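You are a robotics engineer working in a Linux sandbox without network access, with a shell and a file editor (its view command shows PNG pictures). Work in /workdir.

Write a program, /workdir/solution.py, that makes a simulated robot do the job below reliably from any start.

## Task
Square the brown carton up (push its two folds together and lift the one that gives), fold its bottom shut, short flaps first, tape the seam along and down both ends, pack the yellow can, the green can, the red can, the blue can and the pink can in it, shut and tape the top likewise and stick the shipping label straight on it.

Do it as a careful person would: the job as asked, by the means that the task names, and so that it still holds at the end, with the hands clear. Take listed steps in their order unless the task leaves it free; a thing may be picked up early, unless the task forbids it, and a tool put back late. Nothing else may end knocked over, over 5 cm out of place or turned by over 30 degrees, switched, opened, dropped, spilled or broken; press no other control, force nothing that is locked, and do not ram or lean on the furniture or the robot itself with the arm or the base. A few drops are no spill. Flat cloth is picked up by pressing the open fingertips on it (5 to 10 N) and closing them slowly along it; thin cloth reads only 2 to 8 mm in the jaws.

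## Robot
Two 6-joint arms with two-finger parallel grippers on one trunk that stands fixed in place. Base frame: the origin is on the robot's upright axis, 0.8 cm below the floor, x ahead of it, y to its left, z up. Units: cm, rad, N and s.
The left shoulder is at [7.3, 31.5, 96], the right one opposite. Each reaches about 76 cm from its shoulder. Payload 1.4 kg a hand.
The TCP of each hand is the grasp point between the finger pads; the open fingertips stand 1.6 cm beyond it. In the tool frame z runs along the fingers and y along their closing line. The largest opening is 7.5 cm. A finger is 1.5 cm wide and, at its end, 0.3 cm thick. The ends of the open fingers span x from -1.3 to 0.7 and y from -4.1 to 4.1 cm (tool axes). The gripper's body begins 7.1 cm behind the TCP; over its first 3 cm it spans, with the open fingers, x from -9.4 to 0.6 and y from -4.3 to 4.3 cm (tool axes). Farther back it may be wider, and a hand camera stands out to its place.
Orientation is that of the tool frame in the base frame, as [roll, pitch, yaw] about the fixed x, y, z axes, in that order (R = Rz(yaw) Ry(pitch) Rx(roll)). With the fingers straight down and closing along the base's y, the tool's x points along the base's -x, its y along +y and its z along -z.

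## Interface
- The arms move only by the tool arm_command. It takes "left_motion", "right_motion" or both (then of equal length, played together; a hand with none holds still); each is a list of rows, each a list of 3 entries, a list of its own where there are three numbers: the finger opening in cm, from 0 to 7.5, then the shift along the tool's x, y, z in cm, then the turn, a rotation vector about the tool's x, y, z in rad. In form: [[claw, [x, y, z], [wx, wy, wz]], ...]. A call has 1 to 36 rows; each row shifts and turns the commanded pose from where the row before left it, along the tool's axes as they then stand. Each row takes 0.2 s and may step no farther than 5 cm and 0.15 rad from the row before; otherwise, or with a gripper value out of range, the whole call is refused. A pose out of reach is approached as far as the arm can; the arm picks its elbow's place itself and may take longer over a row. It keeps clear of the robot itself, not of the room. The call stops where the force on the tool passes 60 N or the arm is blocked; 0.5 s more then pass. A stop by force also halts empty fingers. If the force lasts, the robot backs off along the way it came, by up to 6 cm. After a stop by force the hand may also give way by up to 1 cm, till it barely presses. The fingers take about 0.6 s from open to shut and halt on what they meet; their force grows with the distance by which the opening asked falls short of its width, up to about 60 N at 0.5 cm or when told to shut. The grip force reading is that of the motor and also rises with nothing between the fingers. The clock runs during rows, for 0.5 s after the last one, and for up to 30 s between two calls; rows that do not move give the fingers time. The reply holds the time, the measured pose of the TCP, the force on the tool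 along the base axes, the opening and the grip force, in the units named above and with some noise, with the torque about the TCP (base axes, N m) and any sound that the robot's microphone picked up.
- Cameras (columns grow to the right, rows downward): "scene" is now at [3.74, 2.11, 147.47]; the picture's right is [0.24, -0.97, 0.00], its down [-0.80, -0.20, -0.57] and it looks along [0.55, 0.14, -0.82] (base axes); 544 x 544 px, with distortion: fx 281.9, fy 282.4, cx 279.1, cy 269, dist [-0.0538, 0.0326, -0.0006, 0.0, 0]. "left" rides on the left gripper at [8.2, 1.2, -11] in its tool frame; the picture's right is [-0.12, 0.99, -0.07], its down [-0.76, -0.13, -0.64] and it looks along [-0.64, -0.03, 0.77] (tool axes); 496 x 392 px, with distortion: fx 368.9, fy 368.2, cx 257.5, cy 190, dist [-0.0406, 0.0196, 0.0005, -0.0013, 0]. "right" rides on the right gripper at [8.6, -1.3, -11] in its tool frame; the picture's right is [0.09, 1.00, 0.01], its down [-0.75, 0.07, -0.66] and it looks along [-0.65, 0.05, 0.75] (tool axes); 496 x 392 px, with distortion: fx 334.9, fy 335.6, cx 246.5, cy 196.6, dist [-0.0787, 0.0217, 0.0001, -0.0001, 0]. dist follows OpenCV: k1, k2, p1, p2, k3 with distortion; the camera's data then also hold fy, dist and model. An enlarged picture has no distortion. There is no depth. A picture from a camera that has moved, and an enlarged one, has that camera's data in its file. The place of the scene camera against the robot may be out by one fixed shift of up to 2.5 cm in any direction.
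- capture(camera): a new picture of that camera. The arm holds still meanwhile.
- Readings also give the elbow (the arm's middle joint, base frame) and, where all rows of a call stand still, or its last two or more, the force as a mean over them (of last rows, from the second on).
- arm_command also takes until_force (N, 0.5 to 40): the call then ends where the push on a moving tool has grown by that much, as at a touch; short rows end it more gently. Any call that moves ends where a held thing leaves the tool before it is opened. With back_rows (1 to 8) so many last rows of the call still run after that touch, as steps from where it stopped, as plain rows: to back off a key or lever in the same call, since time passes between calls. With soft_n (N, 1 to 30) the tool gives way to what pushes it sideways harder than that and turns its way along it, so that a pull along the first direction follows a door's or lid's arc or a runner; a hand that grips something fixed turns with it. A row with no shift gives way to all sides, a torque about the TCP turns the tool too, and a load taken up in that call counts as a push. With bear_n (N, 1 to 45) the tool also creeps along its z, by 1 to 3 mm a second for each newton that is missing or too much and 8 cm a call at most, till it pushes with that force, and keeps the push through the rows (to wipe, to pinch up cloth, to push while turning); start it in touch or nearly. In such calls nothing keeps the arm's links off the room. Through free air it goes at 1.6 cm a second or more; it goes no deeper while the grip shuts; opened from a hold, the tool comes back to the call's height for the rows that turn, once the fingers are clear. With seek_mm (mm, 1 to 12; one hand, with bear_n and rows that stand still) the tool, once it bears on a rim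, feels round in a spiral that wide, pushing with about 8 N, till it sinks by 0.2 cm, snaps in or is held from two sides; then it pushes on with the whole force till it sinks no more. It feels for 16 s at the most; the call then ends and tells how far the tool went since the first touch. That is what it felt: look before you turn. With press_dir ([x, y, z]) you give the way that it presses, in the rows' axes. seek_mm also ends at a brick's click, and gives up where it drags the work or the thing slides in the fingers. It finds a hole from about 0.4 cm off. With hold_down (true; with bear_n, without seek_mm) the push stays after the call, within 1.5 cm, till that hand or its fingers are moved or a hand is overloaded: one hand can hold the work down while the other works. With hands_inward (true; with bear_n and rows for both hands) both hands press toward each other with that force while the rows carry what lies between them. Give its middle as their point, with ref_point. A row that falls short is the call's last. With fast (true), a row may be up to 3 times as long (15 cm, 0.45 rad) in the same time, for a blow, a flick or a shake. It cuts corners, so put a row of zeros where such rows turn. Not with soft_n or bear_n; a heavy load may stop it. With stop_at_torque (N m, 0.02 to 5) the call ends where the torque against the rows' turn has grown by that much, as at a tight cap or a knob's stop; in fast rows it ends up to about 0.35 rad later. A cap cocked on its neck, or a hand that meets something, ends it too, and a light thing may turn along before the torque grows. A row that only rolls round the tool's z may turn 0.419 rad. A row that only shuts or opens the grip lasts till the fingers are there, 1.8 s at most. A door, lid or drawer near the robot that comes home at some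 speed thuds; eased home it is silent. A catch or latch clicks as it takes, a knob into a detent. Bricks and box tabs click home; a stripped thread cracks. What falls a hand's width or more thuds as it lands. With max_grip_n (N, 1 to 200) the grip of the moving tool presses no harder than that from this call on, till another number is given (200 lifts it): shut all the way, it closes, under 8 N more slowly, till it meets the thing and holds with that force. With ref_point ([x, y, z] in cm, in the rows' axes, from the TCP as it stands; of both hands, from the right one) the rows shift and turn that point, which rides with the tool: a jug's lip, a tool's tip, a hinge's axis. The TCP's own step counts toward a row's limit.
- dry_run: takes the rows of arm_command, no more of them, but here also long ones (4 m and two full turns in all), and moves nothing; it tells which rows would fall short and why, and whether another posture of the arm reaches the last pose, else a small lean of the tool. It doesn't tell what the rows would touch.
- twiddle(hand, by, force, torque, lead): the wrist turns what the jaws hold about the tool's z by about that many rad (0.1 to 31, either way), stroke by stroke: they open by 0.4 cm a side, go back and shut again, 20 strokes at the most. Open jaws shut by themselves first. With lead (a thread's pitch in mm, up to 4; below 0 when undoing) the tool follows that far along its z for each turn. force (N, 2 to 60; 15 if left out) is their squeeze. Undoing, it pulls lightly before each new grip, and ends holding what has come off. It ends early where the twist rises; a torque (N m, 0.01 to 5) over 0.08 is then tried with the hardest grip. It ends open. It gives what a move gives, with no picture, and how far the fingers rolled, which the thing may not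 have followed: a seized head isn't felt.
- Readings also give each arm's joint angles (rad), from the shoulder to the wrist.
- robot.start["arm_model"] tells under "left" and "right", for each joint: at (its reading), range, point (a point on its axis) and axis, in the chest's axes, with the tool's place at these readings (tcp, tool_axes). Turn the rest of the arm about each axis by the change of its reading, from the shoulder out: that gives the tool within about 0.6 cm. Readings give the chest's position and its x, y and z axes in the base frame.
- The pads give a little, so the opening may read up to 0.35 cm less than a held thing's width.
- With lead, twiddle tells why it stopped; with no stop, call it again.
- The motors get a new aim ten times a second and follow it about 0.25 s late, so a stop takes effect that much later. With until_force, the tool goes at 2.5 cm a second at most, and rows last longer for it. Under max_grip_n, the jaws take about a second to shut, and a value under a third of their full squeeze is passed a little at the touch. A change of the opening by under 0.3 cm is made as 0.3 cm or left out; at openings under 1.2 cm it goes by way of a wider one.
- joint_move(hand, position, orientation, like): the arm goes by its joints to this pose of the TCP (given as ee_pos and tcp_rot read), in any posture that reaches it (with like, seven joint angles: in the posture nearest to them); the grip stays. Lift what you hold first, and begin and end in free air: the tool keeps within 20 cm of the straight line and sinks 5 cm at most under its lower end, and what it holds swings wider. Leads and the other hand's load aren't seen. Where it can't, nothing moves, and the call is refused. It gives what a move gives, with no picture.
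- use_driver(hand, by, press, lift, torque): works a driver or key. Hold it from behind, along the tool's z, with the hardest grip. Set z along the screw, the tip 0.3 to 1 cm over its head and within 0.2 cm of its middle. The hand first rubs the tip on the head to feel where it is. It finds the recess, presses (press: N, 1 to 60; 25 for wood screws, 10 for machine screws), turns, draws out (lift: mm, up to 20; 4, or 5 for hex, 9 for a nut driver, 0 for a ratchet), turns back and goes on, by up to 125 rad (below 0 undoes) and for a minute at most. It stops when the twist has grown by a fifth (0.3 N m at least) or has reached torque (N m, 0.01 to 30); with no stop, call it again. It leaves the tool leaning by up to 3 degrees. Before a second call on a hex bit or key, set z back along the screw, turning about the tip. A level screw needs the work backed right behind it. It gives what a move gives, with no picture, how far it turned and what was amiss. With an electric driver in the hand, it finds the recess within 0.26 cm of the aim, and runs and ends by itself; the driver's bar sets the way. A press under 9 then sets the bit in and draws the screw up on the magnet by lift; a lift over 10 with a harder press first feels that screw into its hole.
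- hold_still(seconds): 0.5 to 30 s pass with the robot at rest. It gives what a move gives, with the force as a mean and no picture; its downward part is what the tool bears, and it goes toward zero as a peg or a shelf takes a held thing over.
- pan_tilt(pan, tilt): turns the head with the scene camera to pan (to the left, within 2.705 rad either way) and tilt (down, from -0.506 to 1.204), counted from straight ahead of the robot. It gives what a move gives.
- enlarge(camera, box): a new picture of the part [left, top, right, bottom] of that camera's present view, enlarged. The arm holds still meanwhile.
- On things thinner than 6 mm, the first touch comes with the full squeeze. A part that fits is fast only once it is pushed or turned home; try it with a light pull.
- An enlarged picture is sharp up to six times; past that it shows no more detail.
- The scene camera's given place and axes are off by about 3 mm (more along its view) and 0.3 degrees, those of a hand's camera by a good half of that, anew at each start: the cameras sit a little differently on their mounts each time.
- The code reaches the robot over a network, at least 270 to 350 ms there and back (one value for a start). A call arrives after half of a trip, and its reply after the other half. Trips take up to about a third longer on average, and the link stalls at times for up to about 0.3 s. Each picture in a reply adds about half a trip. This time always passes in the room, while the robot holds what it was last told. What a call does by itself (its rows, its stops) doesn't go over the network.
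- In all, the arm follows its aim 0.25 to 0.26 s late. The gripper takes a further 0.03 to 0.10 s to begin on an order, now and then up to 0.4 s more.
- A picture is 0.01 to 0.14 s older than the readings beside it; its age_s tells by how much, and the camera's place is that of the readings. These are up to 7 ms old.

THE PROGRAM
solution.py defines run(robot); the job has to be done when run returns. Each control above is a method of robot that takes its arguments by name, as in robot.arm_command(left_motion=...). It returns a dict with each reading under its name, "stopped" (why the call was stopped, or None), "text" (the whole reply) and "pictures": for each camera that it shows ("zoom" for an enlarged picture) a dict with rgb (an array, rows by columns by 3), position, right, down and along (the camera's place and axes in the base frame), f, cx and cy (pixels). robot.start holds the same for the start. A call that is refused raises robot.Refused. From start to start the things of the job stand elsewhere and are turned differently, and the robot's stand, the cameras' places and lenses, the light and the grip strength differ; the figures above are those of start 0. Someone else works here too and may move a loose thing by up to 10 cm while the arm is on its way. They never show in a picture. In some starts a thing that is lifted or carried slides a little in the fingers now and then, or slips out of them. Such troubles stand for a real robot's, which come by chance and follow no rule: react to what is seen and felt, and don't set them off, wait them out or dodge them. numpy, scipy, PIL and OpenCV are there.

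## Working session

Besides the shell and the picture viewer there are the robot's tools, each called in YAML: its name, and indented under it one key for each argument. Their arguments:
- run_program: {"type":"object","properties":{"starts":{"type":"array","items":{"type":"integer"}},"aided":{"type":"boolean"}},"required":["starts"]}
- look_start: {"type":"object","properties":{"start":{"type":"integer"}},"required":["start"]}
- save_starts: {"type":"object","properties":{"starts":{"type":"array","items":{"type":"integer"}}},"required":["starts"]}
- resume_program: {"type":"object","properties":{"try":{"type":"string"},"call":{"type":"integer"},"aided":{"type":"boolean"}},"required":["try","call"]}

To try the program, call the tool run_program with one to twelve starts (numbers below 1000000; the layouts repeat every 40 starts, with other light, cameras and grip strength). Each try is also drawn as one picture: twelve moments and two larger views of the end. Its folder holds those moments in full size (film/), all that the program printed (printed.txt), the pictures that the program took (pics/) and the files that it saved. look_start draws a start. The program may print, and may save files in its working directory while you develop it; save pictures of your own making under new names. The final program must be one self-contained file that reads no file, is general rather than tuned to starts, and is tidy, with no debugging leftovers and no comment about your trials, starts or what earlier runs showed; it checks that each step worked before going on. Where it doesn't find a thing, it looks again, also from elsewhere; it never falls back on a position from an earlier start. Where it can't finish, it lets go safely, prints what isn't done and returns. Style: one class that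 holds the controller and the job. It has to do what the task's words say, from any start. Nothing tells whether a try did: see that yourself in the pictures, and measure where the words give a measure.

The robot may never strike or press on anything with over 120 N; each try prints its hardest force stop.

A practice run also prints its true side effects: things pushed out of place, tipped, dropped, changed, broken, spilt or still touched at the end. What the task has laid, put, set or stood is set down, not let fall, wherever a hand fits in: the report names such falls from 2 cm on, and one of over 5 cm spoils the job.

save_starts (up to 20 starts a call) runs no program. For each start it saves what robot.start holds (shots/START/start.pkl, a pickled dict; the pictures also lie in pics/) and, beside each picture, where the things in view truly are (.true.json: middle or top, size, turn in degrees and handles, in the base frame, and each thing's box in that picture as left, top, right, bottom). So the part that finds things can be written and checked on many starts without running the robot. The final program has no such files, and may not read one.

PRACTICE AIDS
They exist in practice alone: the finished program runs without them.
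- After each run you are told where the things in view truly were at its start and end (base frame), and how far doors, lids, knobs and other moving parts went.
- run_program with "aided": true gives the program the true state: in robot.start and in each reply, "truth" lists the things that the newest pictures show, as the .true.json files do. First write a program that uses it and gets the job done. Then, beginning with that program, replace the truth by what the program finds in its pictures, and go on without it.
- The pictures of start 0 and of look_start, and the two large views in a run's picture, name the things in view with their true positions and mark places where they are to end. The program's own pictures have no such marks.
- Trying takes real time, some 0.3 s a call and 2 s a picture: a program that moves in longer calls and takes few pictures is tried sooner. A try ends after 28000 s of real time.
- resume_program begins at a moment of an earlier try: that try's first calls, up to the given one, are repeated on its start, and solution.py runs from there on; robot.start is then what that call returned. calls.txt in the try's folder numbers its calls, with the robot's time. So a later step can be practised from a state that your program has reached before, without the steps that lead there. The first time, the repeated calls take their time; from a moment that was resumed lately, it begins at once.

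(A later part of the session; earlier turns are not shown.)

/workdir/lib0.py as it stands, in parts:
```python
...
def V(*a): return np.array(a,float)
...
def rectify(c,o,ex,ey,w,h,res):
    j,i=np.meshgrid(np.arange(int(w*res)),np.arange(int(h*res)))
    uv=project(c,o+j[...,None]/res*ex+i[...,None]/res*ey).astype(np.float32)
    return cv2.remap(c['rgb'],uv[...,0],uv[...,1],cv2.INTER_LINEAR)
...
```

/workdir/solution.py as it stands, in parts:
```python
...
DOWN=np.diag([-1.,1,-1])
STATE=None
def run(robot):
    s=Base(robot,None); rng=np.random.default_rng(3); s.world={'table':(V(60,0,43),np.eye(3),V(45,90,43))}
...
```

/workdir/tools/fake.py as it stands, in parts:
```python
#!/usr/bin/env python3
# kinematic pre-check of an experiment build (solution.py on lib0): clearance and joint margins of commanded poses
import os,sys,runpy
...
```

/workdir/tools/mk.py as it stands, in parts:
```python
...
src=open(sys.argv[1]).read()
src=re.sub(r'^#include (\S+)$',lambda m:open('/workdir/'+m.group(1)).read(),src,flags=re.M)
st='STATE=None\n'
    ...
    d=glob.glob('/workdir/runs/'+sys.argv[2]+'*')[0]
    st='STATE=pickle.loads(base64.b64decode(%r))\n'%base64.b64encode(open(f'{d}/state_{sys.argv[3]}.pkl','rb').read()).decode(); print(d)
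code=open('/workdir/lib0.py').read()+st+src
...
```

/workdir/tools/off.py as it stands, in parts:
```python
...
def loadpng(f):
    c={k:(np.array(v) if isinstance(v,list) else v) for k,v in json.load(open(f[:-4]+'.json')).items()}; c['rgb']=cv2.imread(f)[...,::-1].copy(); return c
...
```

```bash
cd /workdir
cat > /tmp/c.py <<'E'
import sys; sys.path[:0]=['tools','.']
from off import *
ims=[]
for k in range(40):
    c=loadpng(f'shots/{k}/pics/000_scene.png'); a=rectify(c,V(110,70,74),-Y,-X,140,100,1.75)[...,::-1].copy(); cv2.putText(a,str(k),(2,14),0,0.5,(0,255,255),1); cv2.circle(a,(122,122),2,(0,0,255),-1); ims.append(a)
cv2.imwrite('/tmp/m.jpg',np.vstack([np.hstack(ims[i:i+6]+[ims[0]*0]*(6-len(ims[i:i+6]))) for i in range(0,40,6)]))
E
python3 /tmp/c.py
```

```text
(no output)
```

View /tmp/m.jpg

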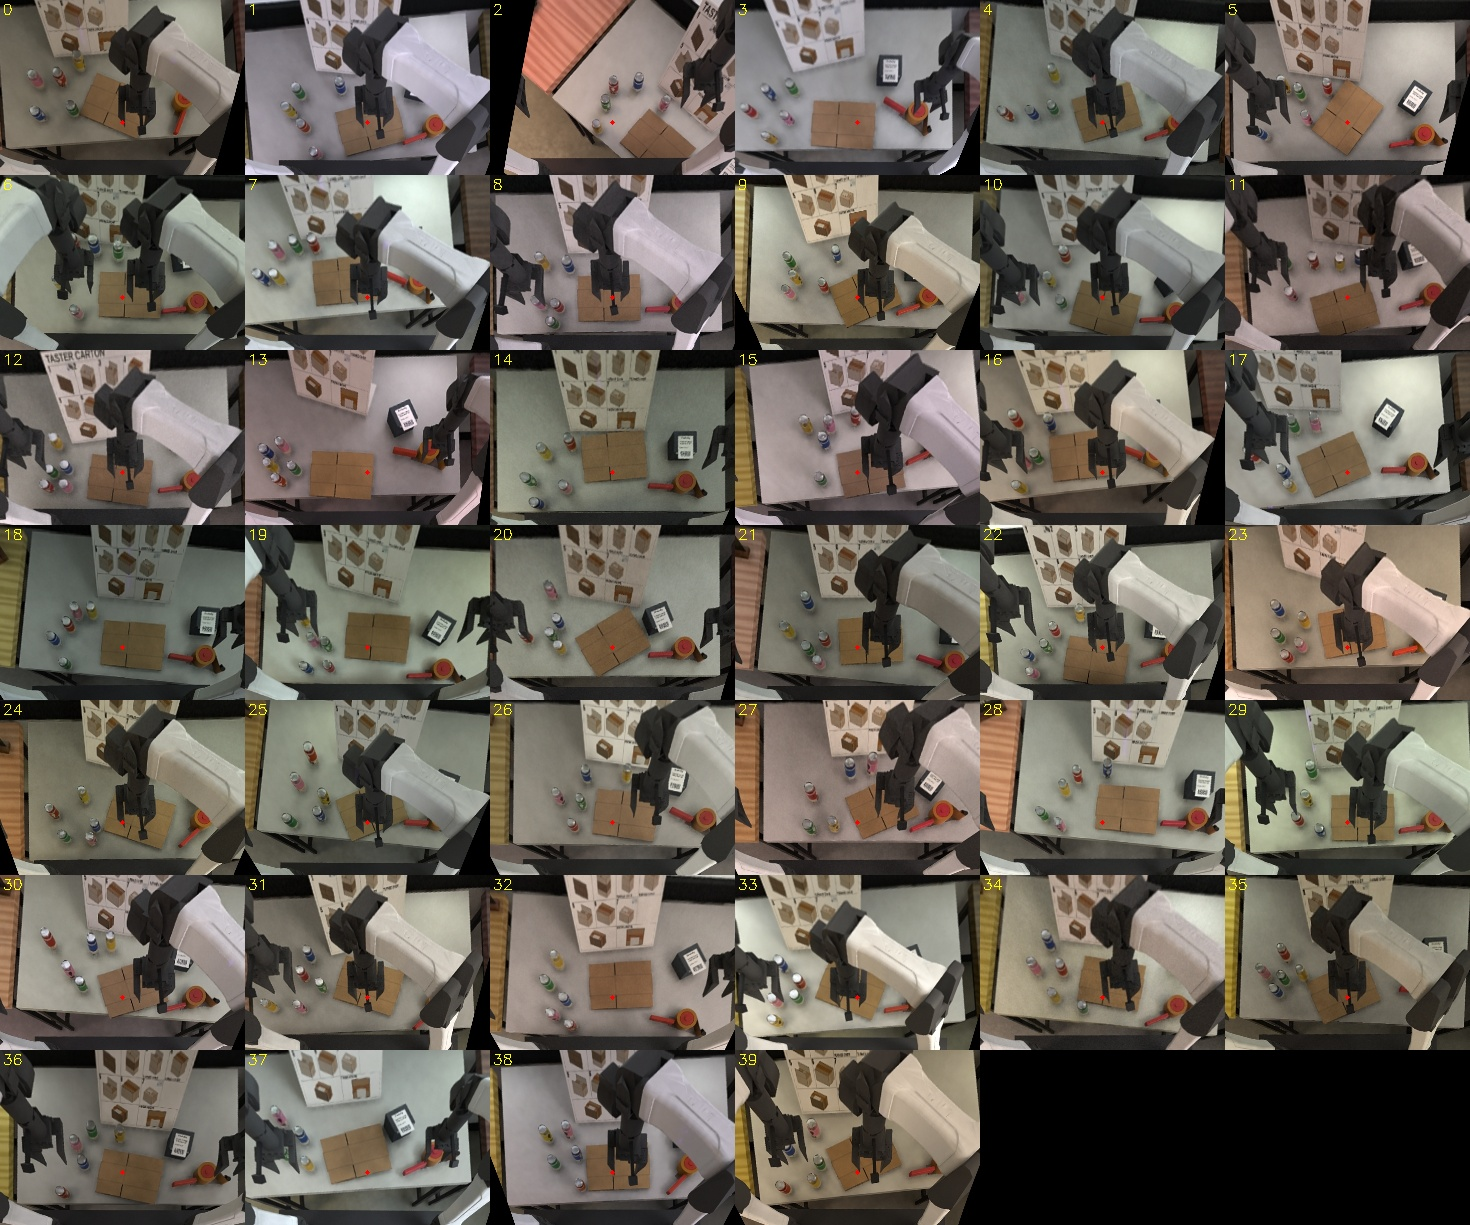

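```bash
mkdir -p /workdir/src && cd /workdir && cat > src/00_head.py <<'E'
"""Sets up a flat carton, packs five cans in it, tapes it shut and labels it.

Units are cm, N and rad in the base frame; the angles of flaps and leans are in degrees.
An "aim" is a tuple (TCP position, tool axes, finger opening, force to exert).
A "box" is a tuple (middle, axes, half sizes).
"""
import cv2
import numpy as np
from scipy.ndimage import map_coordinates
from scipy.spatial.transform import Rotation

rad, deg, norm = np.radians, np.degrees, np.linalg.norm
EYE = np.eye(3)
X, Y, Z = EYE
NIL = np.zeros(3)


def vec(*values):
    return np.array(values, float)


# The robot
HANDS = ('left', 'right')
SIDE = {'left': -1.0, 'right': 1.0}
OTHER = {'left': 'right', 'right': 'left'}
JOINT_LOW = vec(-2.583, -1.536, 0.035, -1.536, 0.035, -2.059)
JOINT_HIGH = vec(3.019, 2.059, 3.054, 1.536, 3.107, 2.059)
JOINT_STIFFNESS = vec(80, 80, 80, 10, 10, 10)
JOINT_LEVER = vec(45, 45, 35, 22, 17, 9)
PARKED = vec(-0.75, 0.1, 1.5, 1.2, 1.57, 0)
WRIST_TO_TCP = vec(4.4, 0, 16.63)
FINGERTIP = vec(0, 0, 1.6)
TRUNK = [(vec(0, 0, 81.5), EYE, vec(16.2, 45, 3)), (vec(5, 30, 90), EYE, vec(5, 5, 8)),
         (vec(5, -30, 90), EYE, vec(5, 5, 8)), (vec(-5, 0, 115), EYE, vec(4, 4, 35)),
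         (vec(2, 0, 150), EYE, vec(7, 7, 7))]
#CONSTANTS


def unit(v):
    return v / norm(v, axis=-1, keepdims=True)


def rotation(rotvec):
    return Rotation.from_rotvec(rotvec).as_matrix()


def rotvec_of(matrix):
    return Rotation.from_matrix(matrix).as_rotvec()


def turn(axis, angle):
    """Rotation about the coordinate axis 0, 1 or 2, for one angle or an array of them."""
    i, j = (axis + 1) % 3, (axis + 2) % 3
    m = np.zeros(np.shape(angle) + (3, 3))
    m[..., axis, axis] = 1
    m[..., i, i] = m[..., j, j] = np.cos(angle)
    m[..., j, i] = np.sin(angle)
    m[..., i, j] = -m[..., j, i]
    return m


def frame(z, x):
    """Axes with the given z, and x as near to the given one as can be."""
    z = unit(z)
    x = unit(x - z * (z @ x))
    return np.column_stack([x, np.cross(z, x), z])


def shoulder(hand):
    return vec(6, -30 * SIDE[hand], 96)


def links(hand, q):
    """Origin and axes of upper arm, forearm, wrist, hand and tool, for one posture or many."""
    s = SIDE[hand]
    base = turn(2, s * q[..., 0])
    upper = base @ turn(1, q[..., 1])
    fore = upper @ turn(1, q[..., 2])
    wrist = fore @ turn(1, q[..., 3])
    tool = wrist @ turn(0, s * (q[..., 4] - np.pi / 2)) @ turn(2, s * q[..., 5])
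    steps = [base @ vec(2, 0, 0), upper @ vec(0, 0, 26.4), fore @ vec(-6, 0, 24.5), wrist @ vec(0, 0, 7.4),
             tool @ WRIST_TO_TCP]
    return list(zip(shoulder(hand) + np.cumsum(steps, axis=0), (upper, fore, wrist, tool, tool)))


def forward(hand, q):
    return links(hand, q)[-1]


def inverse(hand, p, axes):
    """Joint angles for a tool pose, and their margin to the limits (below 0: out of reach)."""
    s = SIDE[hand]
    w = p - axes @ WRIST_TO_TCP - shoulder(hand)
    swing = np.arctan2(w[1], w[0])
    m = turn(2, -swing) @ axes
    pitch = (np.arctan2(m[0, 2], m[2, 2]) + 0.5) % (2 * np.pi) - 0.5
    out, up = np.hypot(w[0], w[1]) - 2 - 7.4 * np.sin(pitch), w[2] - 7.4 * np.cos(pitch)
    upper, fore, span = 26.4, 25.224, np.hypot(out, up)
    bend = np.arccos(np.clip((span ** 2 - upper ** 2 - fore ** 2) / (2 * upper * fore), -1, 1))
    lift = np.arctan2(out, up) - np.arctan2(fore * np.sin(bend), upper + fore * np.cos(bend))
    elbow = bend + 0.2402
    q = vec(s * swing, lift, elbow, pitch - lift - elbow, np.pi / 2 - s * np.arcsin(np.clip(m[1, 2], -1, 1)),
            s * np.arctan2(m[1, 0], m[1, 1]))
    return q, min((q - JOINT_LOW).min(), (JOINT_HIGH - q).min(), (upper + fore - span) / 10)


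def jacobian(hand, q, point):
    """Motion (m) of a point on the tool for each joint's turn."""
    (p0, upper), (p1, _), (p2, wrist), (p3, tool), _ = links(hand, q)
    s, y = SIDE[hand], upper[:, 1]
    axes = np.array([s * Z, y, y, y, s * wrist[:, 0], s * tool[:, 2]])
    return np.cross(axes, point - np.array([shoulder(hand), p0, p1, p2, p3, p3])).T / 100


def hand_balls(opening):
    """Balls (x, y, z, radius) in the tool frame that cover the gripper and its camera."""
    w = opening / 2
    half = np.array([(-0.3, w + 0.1, 0.8, 0.9), (-1, w + 0.2, -1.5, 1.5), (-1.8, w + 0.4, -4.3, 2.3),
                     (-5, w + 0.6, -6, 2), (-1.7, 2, -9, 2.9), (-7, 2, -9, 2.9)])
    middle = [(-4.4, 0, -13, 3.5), (-4.4, 0, -17, 4.5), (8.4, 0, -11, 2.8), (3.5, 0, -11.5, 1.6)]
    return np.vstack([middle, half, half * vec(1, -1, 1, 1)])


def arm_balls(hand, postures, balls):
    """Middles and radii of balls that cover the arm and the given balls on its tool."""
    _, (elbow, fore), (_, wrist), (neck, _), (p, tool) = links(hand, postures)
    arm = [elbow, neck + wrist @ vec(-6.7, 0, 0)] + [elbow + fore @ vec(-6, 0, z) for z in (4, 9, 14, 19, 24.5)]
    on_tool = p[:, None] + np.einsum('nij,kj->nki', tool, balls[:, :3])
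    return np.hstack([np.stack(arm, 1), on_tool]), np.r_[5, 4.7, 4, 3.5, 3.5, 3.5, 4.5, balls[:, 3]]


def box_gap(points, box):
    middle, axes, half = box
    d = np.abs((points - middle) @ axes) - half
    return norm(np.maximum(d, 0), axis=-1) + np.minimum(d.max(-1), 0)


def project(picture, points):
    """Pixels of points of the base frame."""
    local = (points - picture['position']) @ picture['axes']
    n = local[..., :2] / local[..., 2:]
    r2 = (n ** 2).sum(-1, keepdims=True)
    return picture['centre'] + picture['focus'] * n * (1 + picture['k'][0] * r2 + picture['k'][1] * r2 ** 2)


def rays(picture, pixels):
    """Directions in the base frame that pixels look along."""
    n = seen = (pixels - picture['centre']) / picture['focus']
    for _ in range(5):
        r2 = (n ** 2).sum(-1, keepdims=True)
        n = seen / (1 + picture['k'][0] * r2 + picture['k'][1] * r2 ** 2)
    return unit(n @ picture['axes'][:, :2].T + picture['axes'][:, 2])


def on_level(picture, pixels, height):
    """Points at a given height that pixels show."""
    d = rays(picture, pixels)
    return picture['position'] + d * (height - picture['position'][2]) / d[..., 2:]


def fit(errors, x, tolerances):
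    """Gauss-Newton; errors(x) gives the measurements' errors, weighed robustly, and the priors' ones."""
    for tolerance in tolerances:
        measured, prior = errors(x)
        now = np.r_[measured, prior]
        weight = np.r_[(1 + (measured / tolerance) ** 2) ** -0.5, np.ones(len(prior))]
        slope = np.array([np.concatenate(errors(x + step)) - now for step in 1e-3 * np.eye(len(x))]) * 1e3
        x = x - np.linalg.lstsq((slope * weight).T, now * weight, rcond=None)[0]
    return x
#HELPERS


class CartonPacker:
    """The controller of both arms, the eyes and the job. A step that fails raises RuntimeError."""

    def __init__(self, robot):
        self.robot = robot
        self.reading = dict(robot.start)
        self.joint_offset = {hand: np.zeros(6) for hand in HANDS}
        self.camera_offset = np.zeros(6)
        self.obstacles = {'table': (vec(60, 0, 43), EYE, vec(45, 90, 43))}
        self.aim, self.posture, self.commanded, self.friction = {}, {}, {}, {}
        self.held = {hand: None for hand in HANDS}
        for hand in HANDS:
            self.take_over(hand, self.opening(hand))
#INIT
E
cat > src/10_motion.py <<'E'

    # ------------------------------------------------------------------ readings

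    def call(self, name, **arguments):
        reply = getattr(self.robot, name)(**arguments)
        self.reading.update(reply)
        return reply

    def opening(self, hand):
        return self.reading[hand + '_opening']

    def read_pose(self, hand):
        return (vec(*self.reading[hand + '_ee_pos']),
                Rotation.from_euler('xyz', self.reading[hand + '_tcp_rot']).as_matrix())

    def joints(self, hand):
        return inverse(hand, *self.read_pose(hand))[0] + self.joint_offset[hand]

    def pose(self, hand):
        return forward(hand, self.joints(hand))

    def tip(self, hand, pose=None):
        """The point that works: between the fingertips, or on the thing held."""
        p, axes = (pose or self.pose(hand))[:2]
        return p + axes @ (self.held[hand]['tip'] if self.held[hand] else FINGERTIP)

    def lag(self, hand):
        """Where the working point is, seen from where it is meant to be."""
        return self.tip(hand) - self.tip(hand, self.aim[hand])

    def push(self, hand):
        """The force that the working point exerts, from the give of the soft joints."""
        q, trust = self.joints(hand), 1 / vec(0.4, 1.2, 0.8, 0.1, 0.1, 0.1)
        torque = JOINT_STIFFNESS * (self.posture[hand] - q)
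        lever = jacobian(hand, q, self.tip(hand)) * trust
        return self.aim[hand][3] + np.linalg.lstsq(lever.T, torque * trust, rcond=None)[0]

    # ------------------------------------------------------------------ motion

    def take_over(self, hand, opening):
        """Goes on from where the hand is, as the robot does after a stop."""
        self.commanded[hand] = self.read_pose(hand)
        self.posture[hand] = self.joints(hand)
        self.aim[hand] = (*self.pose(hand), float(np.clip(opening, 0, 7.5)), NIL)
        self.friction[hand] = np.zeros(6)

    def lead(self, hand, aim):
        """The pose to command so that the soft joints reach the aim against friction, load and force."""
        p, axes, _, force = aim
        q = np.clip(inverse(hand, p, axes)[0], JOINT_LOW, JOINT_HIGH)
        reach = norm((p - axes @ WRIST_TO_TCP - shoulder(hand))[:2])
        most = vec(4.5, 0.39 * reach, 10, 8, 7, 7) / 1000
        self.friction[hand] = np.clip(self.friction[hand] + 2 * (q - self.posture[hand]), -most, most)
        self.posture[hand], self.aim[hand] = q, aim
        torque = force @ jacobian(hand, q, self.tip(hand, aim))
        if self.held[hand]:
            torque += self.held[hand]['weight'] * jacobian(hand, q, p + axes @ self.held[hand]['middle'])[2]
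        q = q - self.joint_offset[hand] + self.friction[hand] + torque / JOINT_STIFFNESS
        q[2] = max(q[2], 0.3)
        return forward(hand, np.clip(q, JOINT_LOW + 0.02, JOINT_HIGH - 0.02))

    def play(self, paths, **options):
        """Runs lists of closely spaced aims, one list a hand, and gives the text of the replies."""
        rows = {hand: [] for hand in paths}
        for aims in zip(*paths.values()):
            steps = {}
            for hand, aim in zip(paths, aims):
                p, axes = self.commanded[hand]
                self.commanded[hand] = new = self.lead(hand, aim)
                steps[hand] = (float(aim[2]), (new[0] - p) @ axes, rotvec_of(axes.T @ new[1]))
            n = 1 + int(max(max(norm(shift) / 4.9, norm(spin) / 0.148) for _, shift, spin in steps.values()))
            for hand, (opening, shift, spin) in steps.items():
                rows[hand] += [[opening, (shift @ rotation(spin * i / n) / n).tolist(), (spin / n).tolist()]
                               for i in range(n)]
        total = max(map(len, rows.values()))
        size = -(-total // -(-total // 36))
        text = ''
        for i in range(0, total, size):
            reply = self.call('arm_command', **{h + '_motion': rows[h][i:i + size] for h in rows}, **options)
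            text += reply['text']
            if reply['stopped'] or 'out of reach' in reply['text']:
                for hand in paths:
                    self.take_over(hand, self.aim[hand][2])
                raise RuntimeError(f'a move was stopped: {reply["stopped"] or "out of reach"}')
        return text

    def move(self, left=None, right=None, step=2.5, spin=0.12, dwell=0, **options):
        """Straight moves through one aim or a list of them; step and spin are the most for a row."""
        ways = {hand: [self.aim[hand]] + (way if isinstance(way, list) else [way])
                for hand, way in zip(HANDS, (left, right)) if way is not None}
        paths = {hand: [] for hand in ways}
        for k in range(1, max(map(len, ways.values()))):
            legs = {hand: (way[min(k, len(way)) - 1], way[min(k, len(way) - 1)]) for hand, way in ways.items()}
            n = 1 + int(max(max(norm(b[0] - a[0]) / step, norm(rotvec_of(a[1].T @ b[1])) / spin,
                                norm(b[3] - a[3]) / 3) for a, b in legs.values()) - 1e-6)
            for hand, (a, b) in legs.items():
                arc = rotvec_of(a[1].T @ b[1])
                paths[hand] += [(a[0] + (b[0] - a[0]) * t, a[1] @ rotation(arc * t), b[2], a[3] + (b[3] - a[3]) * t)
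                                for t in np.arange(1, n + 1) / n]
        return self.play({hand: path + path[-1:] * dwell for hand, path in paths.items()}, **options)

    def move_both(self, aim_of, waypoints, **options):
        """Both hands through aim_of(hand, *waypoint)."""
        return self.move(**{hand: [aim_of(hand, *w) for w in waypoints] for hand in HANDS}, **options)

    def shifted(self, hand, shift=NIL, opening=None, force=NIL):
        """The hand's present aim, changed."""
        p, axes, now, _ = self.aim[hand]
        return p + shift, axes, now if opening is None else opening, force

    def clearance(self, hand, postures, opening):
        """Least gap from the arm and its load to the other arm, the trunk and the obstacles."""
        def balls(h, w):
            return np.vstack([hand_balls(w)] + ([self.held[h]['balls']] if self.held[h] else []))

        other = OTHER[hand]
        points, radii = arm_balls(hand, np.atleast_2d(postures), balls(hand, opening))
        others, their_radii = arm_balls(other, self.posture[other][None], balls(other, self.aim[other][2]))
        gap = (norm(points[:, :, None] - others[0], axis=-1) - their_radii).min(-1) - 1
        for box in TRUNK + list(self.obstacles.values()):
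            gap = np.minimum(gap, box_gap(points, box))
        return (gap - radii).min(1)

    def route(self, hand, start, goal, opening):
        """Postures that lead from start to goal round the obstacles."""
        def distance(a, b):
            return norm((a - b) * JOINT_LEVER, axis=-1)

        def free(a, b):
            q = np.linspace(a, b, int(distance(a, b) / 2) + 2)
            needed = np.minimum(ends[0] + 0.15 * distance(q, start), ends[1] + 0.15 * distance(q, goal)) - 0.2
            return (self.clearance(hand, q, opening) > np.minimum(2.5, needed)).all()

        ends = self.clearance(hand, [start, goal], opening)
        if free(start, goal):
            return [start, goal]
        random = np.random.default_rng(0)
        trees, found = ([[start]], [[goal]]), []
        for i in range(2000):
            q = start + (goal - start) * random.uniform(-0.1, 1.1)
            q = q + random.normal(size=6) * random.uniform(2, 12 + i / 40) / JOINT_LEVER
            q = np.clip(q, JOINT_LOW + vec(0.1, 0.1, 0.5, 0.1, 0.1, 0.1), JOINT_HIGH - 0.1)
            if self.clearance(hand, q, opening)[0] < 2.5:
                continue
            grown = []
            for tree in trees:
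                for path in tree[:1] + sorted(tree[1:], key=lambda branch: distance(branch[-1], q))[:1]:
                    if free(path[-1], q):
                        tree.append(path + [q])
                        grown.append(tree[-1])
                        break
            if len(grown) == 2:
                found.append(np.array(grown[0] + grown[1][-2::-1]))
            if found and i > 80:
                return min(found, key=lambda way: distance(way[1:], way[:-1]).sum())
        raise RuntimeError(f'the {hand} arm finds no free way')

    def travel(self, hand, aim):
        """Goes through free air to an aim; the fingers change their opening half way."""
        goal, margin = inverse(hand, *aim[:2])
        if margin < 0:
            raise RuntimeError(f'the {hand} arm does not reach')
        before = self.aim[hand][2]
        way = self.route(hand, self.posture[hand], goal, max(aim[2], before))
        poses = []
        for a, b in zip(way, way[1:]):
            p, axes = forward(hand, np.linspace(a, b, 21))
            spins = rotvec_of(axes[:-1].transpose(0, 2, 1) @ axes[1:])
            n = 1 + int(20 * max(norm(np.diff(p, axis=0), axis=1).max() / 4.3, norm(spins, axis=1).max() / 0.13))
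            poses += zip(*forward(hand, np.linspace(a, b, n + 1)[1:]))
        self.play({hand: [(*pose, before if i < len(poses) // 2 else aim[2], NIL) for i, pose in enumerate(poses)]})

    def park(self, *hands):
        for hand in hands:
            self.travel(hand, (*forward(hand, PARKED), 7.5, NIL))
E
cat > src/20_calib.py <<'E'

    # ------------------------------------------------------------------ cameras

    def picture(self, camera='scene', at=None, half=None):
        """A picture with its camera's corrected pose; with at, an enlarged one of that spot of the scene."""
        if at is None:
            raw = self.call('capture', camera=camera)['pictures'][camera]
        else:
            size = self.overview['rgb'].shape[0]
            r = min(size / 2, half * self.overview['focus'][0] / ((at - self.overview['position'])
                                                                  @ self.overview['axes'][:, 2]))
            u = np.clip(project(self.overview, at), r, size - r)
            raw = self.call('enlarge', camera=camera, box=[int(v) for v in np.r_[u - r, u + r]])['pictures']['zoom']
        position, axes = vec(*raw['position']), frame(vec(*raw['along']), vec(*raw['right']))
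        if camera == 'scene':
            position, axes = position + self.camera_offset[:3], rotation(self.camera_offset[3:]) @ axes
        else:
            (read_p, read_axes), (p, true_axes) = self.read_pose(camera), self.pose(camera)
            correction = true_axes @ read_axes.T
            position, axes = p + correction @ (position - read_p), correction @ axes
        return {'rgb': np.asarray(raw['rgb'], np.uint8), 'position': position, 'axes': axes,
                'focus': vec(raw['f'], raw.get('fy', raw['f'])), 'centre': vec(raw['cx'], raw['cy']),
                'k': raw.get('dist', (0, 0))}

    @staticmethod
    def features(picture):
        grey = cv2.normalize(cv2.cvtColor(picture['rgb'], cv2.COLOR_RGB2GRAY), None, 0, 255, cv2.NORM_MINMAX)
        points, looks = cv2.SIFT_create(1500, contrastThreshold=0.03).detectAndCompute(grey, None)
        return np.array([point.pt for point in points]), looks

    def find_leaflet(self):
        """The rough middle of the leaflet: where the table holds the most print."""
        points = on_level(self.overview, self.features(self.overview)[0], 85)
        points = points[(points[:, 0] > 45) & (norm(points[:, :2], axis=1) < 105)]
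        near = norm(points[:, None] - points, axis=-1) < 18
        return points[near[near.sum(1).argmax()]].mean(0)

    def viewpoints(self, hand, target):
        """Postures, as unlike each other as can be, in which the hand's camera sees the target."""
        random, choice = np.random.default_rng(0), []
        for _ in range(1500):
            eye = vec(random.uniform(18, 48), -SIDE[hand] * random.uniform(-18, 45), random.uniform(94, 130))
            axes = frame(target - eye, random.normal(size=3)) @ frame(vec(-0.54, 0, 0.84), X).T
            q, margin = inverse(hand, eye - axes @ vec(8.4, 0, -11), axes)
            if margin > 0.2 and self.clearance(hand, q, 7.5)[0] > 3:
                choice.append((norm(target - eye), q))
        choice = np.array([q for _, q in sorted(choice, key=lambda c: c[0])[:len(choice) * 3 // 4]])
        chosen = [PARKED]
        for _ in range(9):
            apart = norm((choice[:, None] - np.array(chosen)) * vec(3, 2, 2, 1, 1, 0.7), axis=-1)
            chosen.append(choice[apart.min(1).argmax()])
        return chosen[1:]

    def sight_leaflet(self, hand, sheet, print_on_sheet):
        """Rays from the scene camera and from the hand's one (tool frame) to the same bits of print."""
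        picture = self.picture(hand)
        points, looks = self.features(picture)
        pairs = cv2.BFMatcher().knnMatch(looks, print_on_sheet[1], k=2) if len(points) else []
        pairs = np.array([(a.queryIdx, a.trainIdx) for a, b in pairs if a.distance < 0.8 * b.distance])
        if len(pairs) < 15:
            return []
        here, there = points[pairs[:, 0]], print_on_sheet[0][pairs[:, 1]]
        good = np.flatnonzero(cv2.findHomography(there, here, cv2.RANSAC, 3)[1])
        if len(np.unique(there[good], axis=0)) < 12:
            return []
        good = good[np.linspace(0, len(good) - 1, min(len(good), 50)).astype(int)]
        p, axes = self.pose(hand)
        return [(hand, self.joints(hand), (picture['position'] - p) @ axes, rays(picture, here[good]) @ axes,
                 rays(sheet, there[good]))]

    def calibrate(self):
        """Finds the joints' zero errors and the scene camera's true pose from views of the leaflet."""
        self.park(*HANDS)
        self.call('pan_tilt', pan=0, tilt=0.95)
        self.overview = self.picture()
        middle = self.find_leaflet()
        self.obstacles['leaflet'] = (middle, frame(Z, middle), vec(12, 24, 15))
        sheet = self.picture(at=middle, half=24)
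        print_on_sheet, views = self.features(sheet), []
        for hand in HANDS:
            postures = self.viewpoints(hand, middle)
            while postures:
                q = postures.pop(np.abs(postures - self.posture[hand]).max(1).argmin())
                self.travel(hand, (*forward(hand, q), 7.5, NIL))
                views += self.sight_leaflet(hand, sheet, print_on_sheet)
            self.park(hand)
        self.dump('views', (views, sheet, middle))  #DEV
E
cat > src/dev.py <<'E'

import pickle, base64, json, traceback, time
np.set_printoptions(precision=2,suppress=True,linewidth=170)
class Dev(CartonPacker):
    def __init__(s,robot,state=None):
        s.n=0; super().__init__(robot); s.__dict__.update(state or {})
    def log(s,*a):
        with open('log.txt','a') as f: print(f'[{s.n}]',*[round(float(v),2) if isinstance(v,float) else v for v in a],file=f)
    def dump(s,name,v): pickle.dump(v,open(name+'.pkl','wb'))
    def save(s,tag=''):
        s.dump(f'state_{s.n}',{k:v for k,v in s.__dict__.items() if k not in('robot','reading')}|{'reading':{k:v for k,v in s.reading.items() if k!='pictures'}}); s.log('CHECKPOINT',tag,'t',s.reading['t'])
    def call(s,name,**kw):
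        s.n+=1; r=super().call(name,**kw)
        if r.get('stopped'): s.log('STOP',r['stopped'])
        for l in r['text'].split('\n'):
            if l and not l.startswith(('t:','left_','right_','chest','head','left joints','right joints','stopped','taken','stops so far')) and 'times; it has' not in l and set(l[7:].split(', '))!={'rip'}: s.log('TEXT',l)
        if r.get('truth') and r.get('pictures'): json.dump(r['truth'],open(f'truth_{s.n:03d}.json','w'))
        return r
    def lead(s,h,aim):
        m=inverse(h,*aim[:2])
        if m[1]<0 and getattr(s,'warned',0)!=s.n: s.warned=s.n; s.log('UNREACHABLE',h,aim[0],*m)
        return super().lead(h,aim)
    def picture(s,camera='scene',at=None,half=None):
        c=super().picture(camera,at,half); k=camera[0] if at is None else 'z'
        cv2.imwrite(f'p{s.n:03d}{k}.jpg',c['rgb'][...,::-1],[1,97]); s.dump(f'p{s.n:03d}{k}',{a:b for a,b in c.items() if a!='rgb'}|{'q':{h:s.joints(h) for h in HANDS},'w':{h:s.opening(h) for h in HANDS},'friction':dict(s.friction),'state':{k:v for k,v in s.__dict__.items() if k not in('robot','reading','overview')}})
        return c
    def show(s,tag='',hands=HANDS):
        s.log(tag,*[v for h in hands for v in ('|',h[0],s.tip(h).round(1),'lag',s.lag(h).round(1),'F',s.push(h).round(0),'w',s.opening(h))])
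    def truth(s): return {t['name']:t for t in s.reading.get('truth',[])}
    def tell(s,tag=''):
        T=s.truth(); b=T.get('brown carton'); i=T.get('brown carton inside')
        if T: s.log(tag,'TRUE',' '.join(''.join(w[:2] for w in k.split()[2:4])+'=%.0f'%t['now'] for k,t in sorted(T.items()) if abs(t.get('now',0))>0.9 and k[-9:] not in ('back wall','ight wall')),b and (b['centre'],b['yaw'],b['tilt']),i and i['top'])
    def snap(s,tag='',at=None,half=22):
        c=s.picture('scene',at,half); s.tell(tag); return c
E
cat > tools/b.py <<'E'
#!/usr/bin/env python3
# b.py x/file.py [run call] -> dev build ; b.py final -> clean build.  Always writes core.py (dev classes) for offline use
import sys,base64,glob,re,os
os.chdir('/workdir'); rd=lambda f:open(f).read() if os.path.exists(f) else ''
code=''.join(rd(f) for f in sorted(glob.glob('src/[0-9]*.py')))
for k in ('CONSTANTS','HELPERS','INIT'): code=code.replace('#'+k+'\n',rd(f'src/{k.lower()}.py'))
open('core.py','w').write(code+rd('src/dev.py'))
if len(sys.argv)<2: sys.exit()
if sys.argv[1]=='final': code=re.sub(r'^.*#DEV\n','',code,flags=re.M)
else:
    st='STATE=None\n'
    if len(sys.argv)>2:
        d=glob.glob('runs/'+sys.argv[2]+('' if 'start' in sys.argv[2] else '*'))[0]
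        import zlib
        st='import zlib\nSTATE=pickle.loads(zlib.decompress(base64.b64decode(%r)))\n'%base64.b64encode(zlib.compress(open(f'{d}/state_{sys.argv[3]}.pkl','rb').read())).decode()
    src=re.sub(r'^#include (\S+)$',lambda m:rd(m.group(1)),rd(sys.argv[1]),flags=re.M)
    code+=rd('src/dev.py')+st+src
compile(code,'s','exec'); open('solution.py','w').write(code)
E
chmod +x tools/b.py; mkdir -p x; cat > x/cal.py <<'E'
def run(robot):
    s=Dev(robot); s.calibrate(); s.picture()
    for k,t in s.truth().items():
        if k in('yellow can','green can','blue can','shipping label'): s.picture(at=vec(*t['centre']),half=9)
    s.picture(at=vec(40,-5,74),half=26)
E
tools/b.py x/cal.py
```

```text
(no output)
```

run_program:
  starts: [18,3,10,2,17]
  aided: true

```text
start 18: the program ran to its end; ended at 85 s after 49 calls; force stops 0; side effects: none; picture: runs/064_start18/film.png
truly, at the start (base frame, cm): brown carton middle [42.5, 0.7, 73.6], turned -96.0 degrees; yellow can middle [58.5, 15.8, 77.7], turned 12.0 degrees; brown carton inside top [37.6, 1.2, 81.3], turned -96.0 degrees; green can middle [29.7, 30.5, 77.7], turned 168.0 degrees; red can middle [50.8, 28.5, 77.7], turned -164.0 degrees; blue can middle [43.2, 36.8, 77.7], turned 90.0 degrees; pink can middle [58.2, 24.2, 77.7], turned -165.0 degrees; shipping label middle [49.8, -45.8, 80.9], turned -96.0 degrees; red tape gun middle [33.6, -42.0, 76.3], turned -100.0 degrees; label feeder middle [52.3, -46.0, 77.2], turned -96.0 degrees; brown carton right bottom flap middle [31.7, -16.3, 73.9], turned to -0.0 degrees (shut 90.0, open 0.0); brown carton right wall middle [40.7, -17.2, 73.9], turned to 2.0 degrees (shut 90.0, open 0.0); brown carton back bottom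 flap middle [31.6, -13.2, 74.5], turned to 0.0 degrees (shut 90.0, open 0.0); brown carton back wall middle [41.0, -14.2, 74.5], turned to 178.0 degrees (shut 90.0, open 0.0); brown carton right top flap middle [49.6, -18.1, 73.9], turned to -0.0 degrees (shut 90.0, open 0.0); brown carton back top flap middle [50.3, -15.2, 74.5], turned to 0.0 degrees (shut 90.0, open 0.0)
truly, at the end (base frame, cm): brown carton middle [42.5, 0.7, 73.6], turned -96.0 degrees; yellow can middle [58.5, 15.8, 77.7], turned 12.0 degrees; brown carton inside top [37.6, 1.2, 81.3], turned -96.0 degrees; green can middle [29.7, 30.5, 77.7], turned 168.0 degrees; red can middle [50.8, 28.5, 77.7], turned -164.0 degrees; blue can middle [43.2, 36.8, 77.7], turned 90.0 degrees; pink can middle [58.2, 24.2, 77.7], turned -165.0 degrees; shipping label middle [49.8, -45.8, 80.9], turned -96.0 degrees; red tape gun middle [33.6, -42.0, 76.3], turned -100.0 degrees; label feeder middle [52.3, -46.0, 77.2], turned -96.0 degrees
truly, parts that move: brown carton right bottom flap turns from 90 (shut) to 0 (open) degrees: -0 at the start, -0 to -0 on the way, -0 at the end; brown carton right wall turns from 90 (shut) to 0 (open) degrees: 2 at the start, 2 to 2 on the way, 2 at the end; brown carton back bottom flap turns from 90 (shut) to 0 (open) degrees: 0 at the start, 0 to 0 on the way, 0 at the end; brown carton back wall turns from 90 (shut) to 0 (open) degrees: 178 at the start, 178 to 178 on the way, 178 at the end; brown carton right top flap turns from 90 (shut) to 0 (open) degrees: -0 at the start, -0 to -0 on the way, -0 at the end; brown carton back top flap turns from 90 (shut) to 0 (open) degrees: 0 at the start, 0 to 0 on the way, 0 at the end; brown carton left wall turns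 from 90 (shut) to 0 (open) degrees: 2 at the start, 2 to 2 on the way, 2 at the end; brown carton left bottom flap turns from 90 (shut) to 0 (open) degrees: 0 at the start, 0 to 0 on the way, 0 at the end

start 3: the program ran to its end; ended at 83 s after 49 calls; force stops 0; side effects: none; picture: runs/064_start3/film.png
truly, at the start (base frame, cm): brown carton middle [39.9, 15.5, 74.3], turned -94.0 degrees; yellow can middle [30.1, 47.1, 78.6], turned 27.0 degrees; brown carton inside top [34.9, 15.8, 82.0], turned -94.0 degrees; green can middle [57.2, 35.0, 78.6], turned -155.0 degrees; red can middle [44.7, 58.0, 78.6], turned 126.0 degrees; blue can middle [54.5, 47.5, 78.6], turned -72.0 degrees; pink can middle [40.9, 37.7, 78.6], turned -18.0 degrees; shipping label middle [64.4, -17.0, 81.6], turned -91.0 degrees; red tape gun middle [46.1, -28.9, 77.0], turned -121.0 degrees; brown carton right wall middle [38.7, -2.5, 74.6], turned to 2.0 degrees (shut 90.0, open 0.0); brown carton right top flap middle [47.7, -3.1, 74.6], turned to -0.0 degrees (shut 90.0, open 0.0); label feeder middle [67.0, -17.0, 77.9], turned -91.0 degrees; brown carton back wall middle [38.9, 0.5, 75.2], turned to 178.0 degrees (shut 90.0, open 0.0); brown carton back top flap middle [48.3, -0.1, 75.2], turned to 0.0 degrees (shut 90.0, open 0.0); brown carton back bottom flap middle [29.6, 1.1, 75.2], turned to 0.0 degrees (shut 90.0, open 0.0)
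truly, at the end (base frame, cm): yellow can middle [30.1, 47.1, 78.6], turned 27.0 degrees; brown carton inside top [34.9, 15.8, 82.0], turned -94.0 degrees; green can middle [57.2, 35.0, 78.6], turned -155.0 degrees; red can middle [44.7, 58.0, 78.6], turned 126.0 degrees; blue can middle [54.5, 47.5, 78.6], turned -72.0 degrees; pink can middle [40.9, 37.7, 78.6], turned -18.0 degrees; shipping label middle [64.4, -17.0, 81.6], turned -91.0 degrees; red tape gun middle [46.1, -28.9, 77.0], turned -121.0 degrees; brown carton left bottom flap middle [31.1, 19.1, 74.9], turned to 0.0 degrees (shut 90.0, open 0.0)
truly, parts that move: brown carton right wall turns from 90 (shut) to 0 (open) degrees: 2 at the start, 2 to 2 on the way, 2 at the end; brown carton right top flap turns from 90 (shut) to 0 (open) degrees: -0 at the start, -0 to -0 on the way, -0 at the end; brown carton back wall turns from 90 (shut) to 0 (open) degrees: 178 at the start, 178 to 178 on the way, 178 at the end; brown carton back top flap turns from 90 (shut) to 0 (open) degrees: 0 at the start, 0 to 0 on the way, 0 at the end; brown carton back bottom flap turns from 90 (shut) to 0 (open) degrees: 0 at the start, 0 to 0 on the way, 0 at the end; brown carton left bottom flap turns from 90 (shut) to 0 (open) degrees: 0 at the start, 0 to 0 on the way, 0 at the end; brown carton left top flap turns from 90 (shut) to 0 (open) degrees: 0 at the start, 0 to 0 on the way, 0 at the end; brown carton front top flap turns from 90 (shut) to 0 (open) degrees: 0 at the start, 0 to 0 on the way, 0 at the end

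start 10: the program ran to its end; ended at 85 s after 49 calls; force stops 0; side effects: none; picture: runs/064_start10/film.png
truly, at the start (base frame, cm): brown carton middle [35.3, 6.3, 74.7], turned -106.0 degrees; yellow can middle [48.3, 29.4, 78.7], turned -94.0 degrees; brown carton inside top [30.5, 7.7, 82.4], turned -106.0 degrees; green can middle [35.8, 22.8, 78.7], turned -119.0 degrees; red can middle [61.5, 20.9, 78.7], turned 72.0 degrees; blue can middle [52.0, 38.3, 78.7], turned 172.0 degrees; pink can middle [39.4, 46.6, 78.7], turned 101.0 degrees; brown carton back bottom flap middle [22.0, -5.5, 75.6], turned to 0.0 degrees (shut 90.0, open 0.0); brown carton back wall middle [31.0, -8.1, 75.6], turned to 178.0 degrees (shut 90.0, open 0.0); brown carton front bottom flap middle [26.3, 8.9, 74.7], turned to 0.0 degrees (shut 90.0, open 0.0); brown carton left bottom flap middle [27.5, 11.7, 75.4], turned to 0.0 degrees (shut 90.0, open 0.0); brown carton left wall middle [36.1, 9.1, 75.4], turned to 2.0 degrees (shut 90.0, open 0.0); brown carton back top flap middle [40.0, -10.8, 75.6], turned to 0.0 degrees (shut 90.0, open 0.0); brown carton front top flap middle [44.3, 3.6, 74.7], turned to 0.0 degrees (shut 90.0, open 0.0); brown carton left top flap middle [44.7, 6.6, 75.4], turned to 0.0 degrees (shut 90.0, open 0.0); red tape gun middle [28.9, -35.2, 77.4], turned -87.0 degrees
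truly, at the end (base frame, cm): brown carton middle [35.3, 6.3, 74.7], turned -106.0 degrees; yellow can middle [48.3, 29.4, 78.7], turned -94.0 degrees; brown carton inside top [30.5, 7.7, 82.4], turned -106.0 degrees; green can middle [35.8, 22.8, 78.7], turned -119.0 degrees; red can middle [61.5, 20.9, 78.7], turned 72.0 degrees; blue can middle [52.0, 38.3, 78.7], turned 172.0 degrees; pink can middle [39.4, 46.6, 78.7], turned 101.0 degrees; shipping label middle [45.6, -38.4, 82.0], turned -56.0 degrees; red tape gun middle [28.9, -35.2, 77.4], turned -87.0 degrees; label feeder middle [47.8, -37.0, 78.3], turned -56.0 degrees
truly, parts that move: brown carton back bottom flap turns from 90 (shut) to 0 (open) degrees: 0 at the start, 0 to 0 on the way, 0 at the end; brown carton back wall turns from 90 (shut) to 0 (open) degrees: 178 at the start, 178 to 178 on the way, 178 at the end; brown carton front bottom flap turns from 90 (shut) to 0 (open) degrees: 0 at the start, 0 to 0 on the way, 0 at the end; brown carton left bottom flap turns from 90 (shut) to 0 (open) degrees: 0 at the start, 0 to 0 on the way, 0 at the end; brown carton left wall turns from 90 (shut) to 0 (open) degrees: 2 at the start, 2 to 2 on the way, 2 at the end; brown carton back top flap turns from 90 (shut) to 0 (open) degrees: 0 at the start, 0 to 0 on the way, 0 at the end; brown carton front top flap turns from 90 (shut) to 0 (open) degrees: 0 at the start, 0 to 0 on the way, 0 at the end; brown carton left top flap turns from 90 (shut) to 0 (open) degrees: 0 at the start, 0 to 0 on the way, 0 at the end

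start 2: the program ran to its end; ended at 82 s after 49 calls; force stops 0; side effects: none; picture: runs/064_start2/film.png
truly, at the start (base frame, cm): yellow can middle [35.3, 9.0, 77.7], turned 56.0 degrees; brown carton inside top [27.5, -16.1, 81.4], turned -131.0 degrees; green can middle [48.3, 4.4, 77.7], turned -50.0 degrees; red can middle [57.8, 0.1, 77.7], turned -101.0 degrees; blue can middle [59.4, -13.3, 77.7], turned 35.0 degrees; pink can middle [47.8, -27.7, 77.7], turned -63.0 degrees; shipping label middle [10.2, -61.4, 81.1], turned -131.0 degrees; brown carton back top flap middle [28.4, -36.8, 74.7], turned to 0.0 degrees (shut 90.0, open 0.0); brown carton front top flap middle [38.3, -25.5, 73.8], turned to 0.0 degrees (shut 90.0, open 0.0); brown carton left top flap middle [40.0, -23.0, 74.4], turned to 0.0 degrees (shut 90.0, open 0.0); brown carton back wall middle [21.3, -30.6, 74.7], turned to 178.0 degrees (shut 90.0, open 0.0); brown carton left wall middle [33.2, -17.1, 74.4], turned to 2.0 degrees (shut 90.0, open 0.0); leaflet middle [54.5, -47.2, 86.8], turned -131.0 degrees; brown carton back bottom flap middle [14.3, -24.4, 74.7], turned to 0.0 degrees (shut 90.0, open 0.0); brown carton front bottom flap middle [24.2, -13.1, 73.8], turned to 0.0 degrees (shut 90.0, open 0.0); brown carton left bottom flap middle [26.5, -11.1, 74.4], turned to 0.0 degrees (shut 90.0, open 0.0)
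truly, at the end (base frame, cm): brown carton middle [31.2, -19.3, 73.8], turned -131.0 degrees; yellow can middle [35.3, 9.0, 77.7], turned 56.0 degrees; brown carton inside top [27.5, -16.1, 81.4], turned -131.0 degrees; green can middle [48.3, 4.4, 77.7], turned -50.0 degrees; red can middle [57.8, 0.1, 77.7], turned -101.0 degrees; blue can middle [59.4, -13.3, 77.7], turned 35.0 degrees; pink can middle [47.8, -27.7, 77.7], turned -63.0 degrees; shipping label middle [10.2, -61.4, 81.1], turned -131.0 degrees; leaflet middle [54.5, -47.2, 86.8], turned -131.0 degrees; brown carton back top flap middle [28.4, -36.8, 74.7], turned to 0.0 degrees (shut 90.0, open 0.0); label feeder middle [12.1, -63.1, 77.3], turned -131.0 degrees; brown carton back wall middle [21.3, -30.6, 74.7], turned to 178.0 degrees (shut 90.0, open 0.0); brown carton front top flap middle [38.3, -25.5, 73.8], turned to 0.0 degrees (shut 90.0, open 0.0); red tape gun middle [-0.8, -47.2, 76.5], turned -129.0 degrees; brown carton left top flap middle [40.0, -23.0, 74.4], turned to 0.0 degrees (shut 90.0, open 0.0); brown carton back bottom flap middle [14.3, -24.4, 74.7], turned to 0.0 degrees (shut 90.0, open 0.0)
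truly, parts that move: brown carton back top flap turns from 90 (shut) to 0 (open) degrees: 0 at the start, 0 to 0 on the way, 0 at the end; brown carton front top flap turns from 90 (shut) to 0 (open) degrees: 0 at the start, 0 to 0 on the way, 0 at the end; brown carton left top flap turns from 90 (shut) to 0 (open) degrees: 0 at the start, 0 to 0 on the way, 0 at the end; brown carton back wall turns from 90 (shut) to 0 (open) degrees: 178 at the start, 178 to 178 on the way, 178 at the end; brown carton left wall turns from 90 (shut) to 0 (open) degrees: 2 at the start, 2 to 2 on the way, 2 at the end; brown carton back bottom flap turns from 90 (shut) to 0 (open) degrees: 0 at the start, 0 to 0 on the way, 0 at the end; brown carton front bottom flap turns from 90 (shut) to 0 (open) degrees: 0 at the start, 0 to 0 on the way, 0 at the end; brown carton left bottom flap turns from 90 (shut) to 0 (open) degrees: 0 at the start, 0 to 0 on the way, 0 at the end

start 17: the program ran to its end; ended at 89 s after 49 calls; force stops 0; side effects: none; picture: runs/064_start17/film.png
truly, at the start (base frame, cm): brown carton middle [41.4, 14.9, 73.7], turned -66.0 degrees; yellow can middle [30.0, 31.1, 78.3], turned 98.0 degrees; brown carton inside top [36.8, 13.0, 81.4], turned -66.0 degrees; green can middle [62.9, 29.4, 78.3], turned 171.0 degrees; red can middle [47.0, 51.2, 78.3], turned 102.0 degrees; blue can middle [37.6, 34.3, 78.3], turned -157.0 degrees; pink can middle [64.2, 17.7, 78.3], turned -7.0 degrees; shipping label middle [65.8, -20.0, 81.1], turned -125.0 degrees; red tape gun middle [42.2, -34.0, 76.5], turned -89.0 degrees; brown carton left bottom flap middle [31.9, 14.1, 74.4], turned to 0.0 degrees (shut 90.0, open 0.0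); brown carton left wall middle [40.2, 17.7, 74.4], turned to 2.0 degrees (shut 90.0, open 0.0); brown carton front bottom flap middle [32.8, 11.2, 73.7], turned to 0.0 degrees (shut 90.0, open 0.0); brown carton left top flap middle [48.4, 21.3, 74.4], turned to 0.0 degrees (shut 90.0, open 0.0); brown carton front top flap middle [50.0, 18.7, 73.7], turned to 0.0 degrees (shut 90.0, open 0.0); brown carton back bottom flap middle [38.8, -2.5, 74.6], turned to 0.0 degrees (shut 90.0, open 0.0); brown carton back wall middle [47.4, 1.2, 74.6], turned to 178.0 degrees (shut 90.0, open 0.0)
truly, at the end (base frame, cm): brown carton middle [41.4, 14.9, 73.7], turned -66.0 degrees; yellow can middle [30.0, 31.1, 78.3], turned 98.0 degrees; brown carton inside top [36.8, 13.0, 81.4], turned -66.0 degrees; green can middle [62.9, 29.4, 78.3], turned 171.0 degrees; red can middle [47.0, 51.2, 78.3], turned 102.0 degrees; blue can middle [37.6, 34.3, 78.3], turned -157.0 degrees; pink can middle [64.2, 17.7, 78.3], turned -7.0 degrees; shipping label middle [65.8, -20.0, 81.1], turned -125.0 degrees; red tape gun middle [42.2, -34.0, 76.5], turned -89.0 degrees
truly, parts that move: brown carton left bottom flap turns from 90 (shut) to 0 (open) degrees: 0 at the start, 0 to 0 on the way, 0 at the end; brown carton left wall turns from 90 (shut) to 0 (open) degrees: 2 at the start, 2 to 2 on the way, 2 at the end; brown carton front bottom flap turns from 90 (shut) to 0 (open) degrees: 0 at the start, 0 to 0 on the way, 0 at the end; brown carton left top flap turns from 90 (shut) to 0 (open) degrees: 0 at the start, 0 to 0 on the way, 0 at the end; brown carton front top flap turns from 90 (shut) to 0 (open) degrees: 0 at the start, 0 to 0 on the way, 0 at the end; brown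 carton back bottom flap turns from 90 (shut) to 0 (open) degrees: 0 at the start, 0 to 0 on the way, 0 at the end; brown carton back wall turns from 90 (shut) to 0 (open) degrees: 178 at the start, 178 to 178 on the way, 178 at the end; brown carton right bottom flap turns from 90 (shut) to 0 (open) degrees: -0 at the start, -0 to -0 on the way, -0 at the end
```

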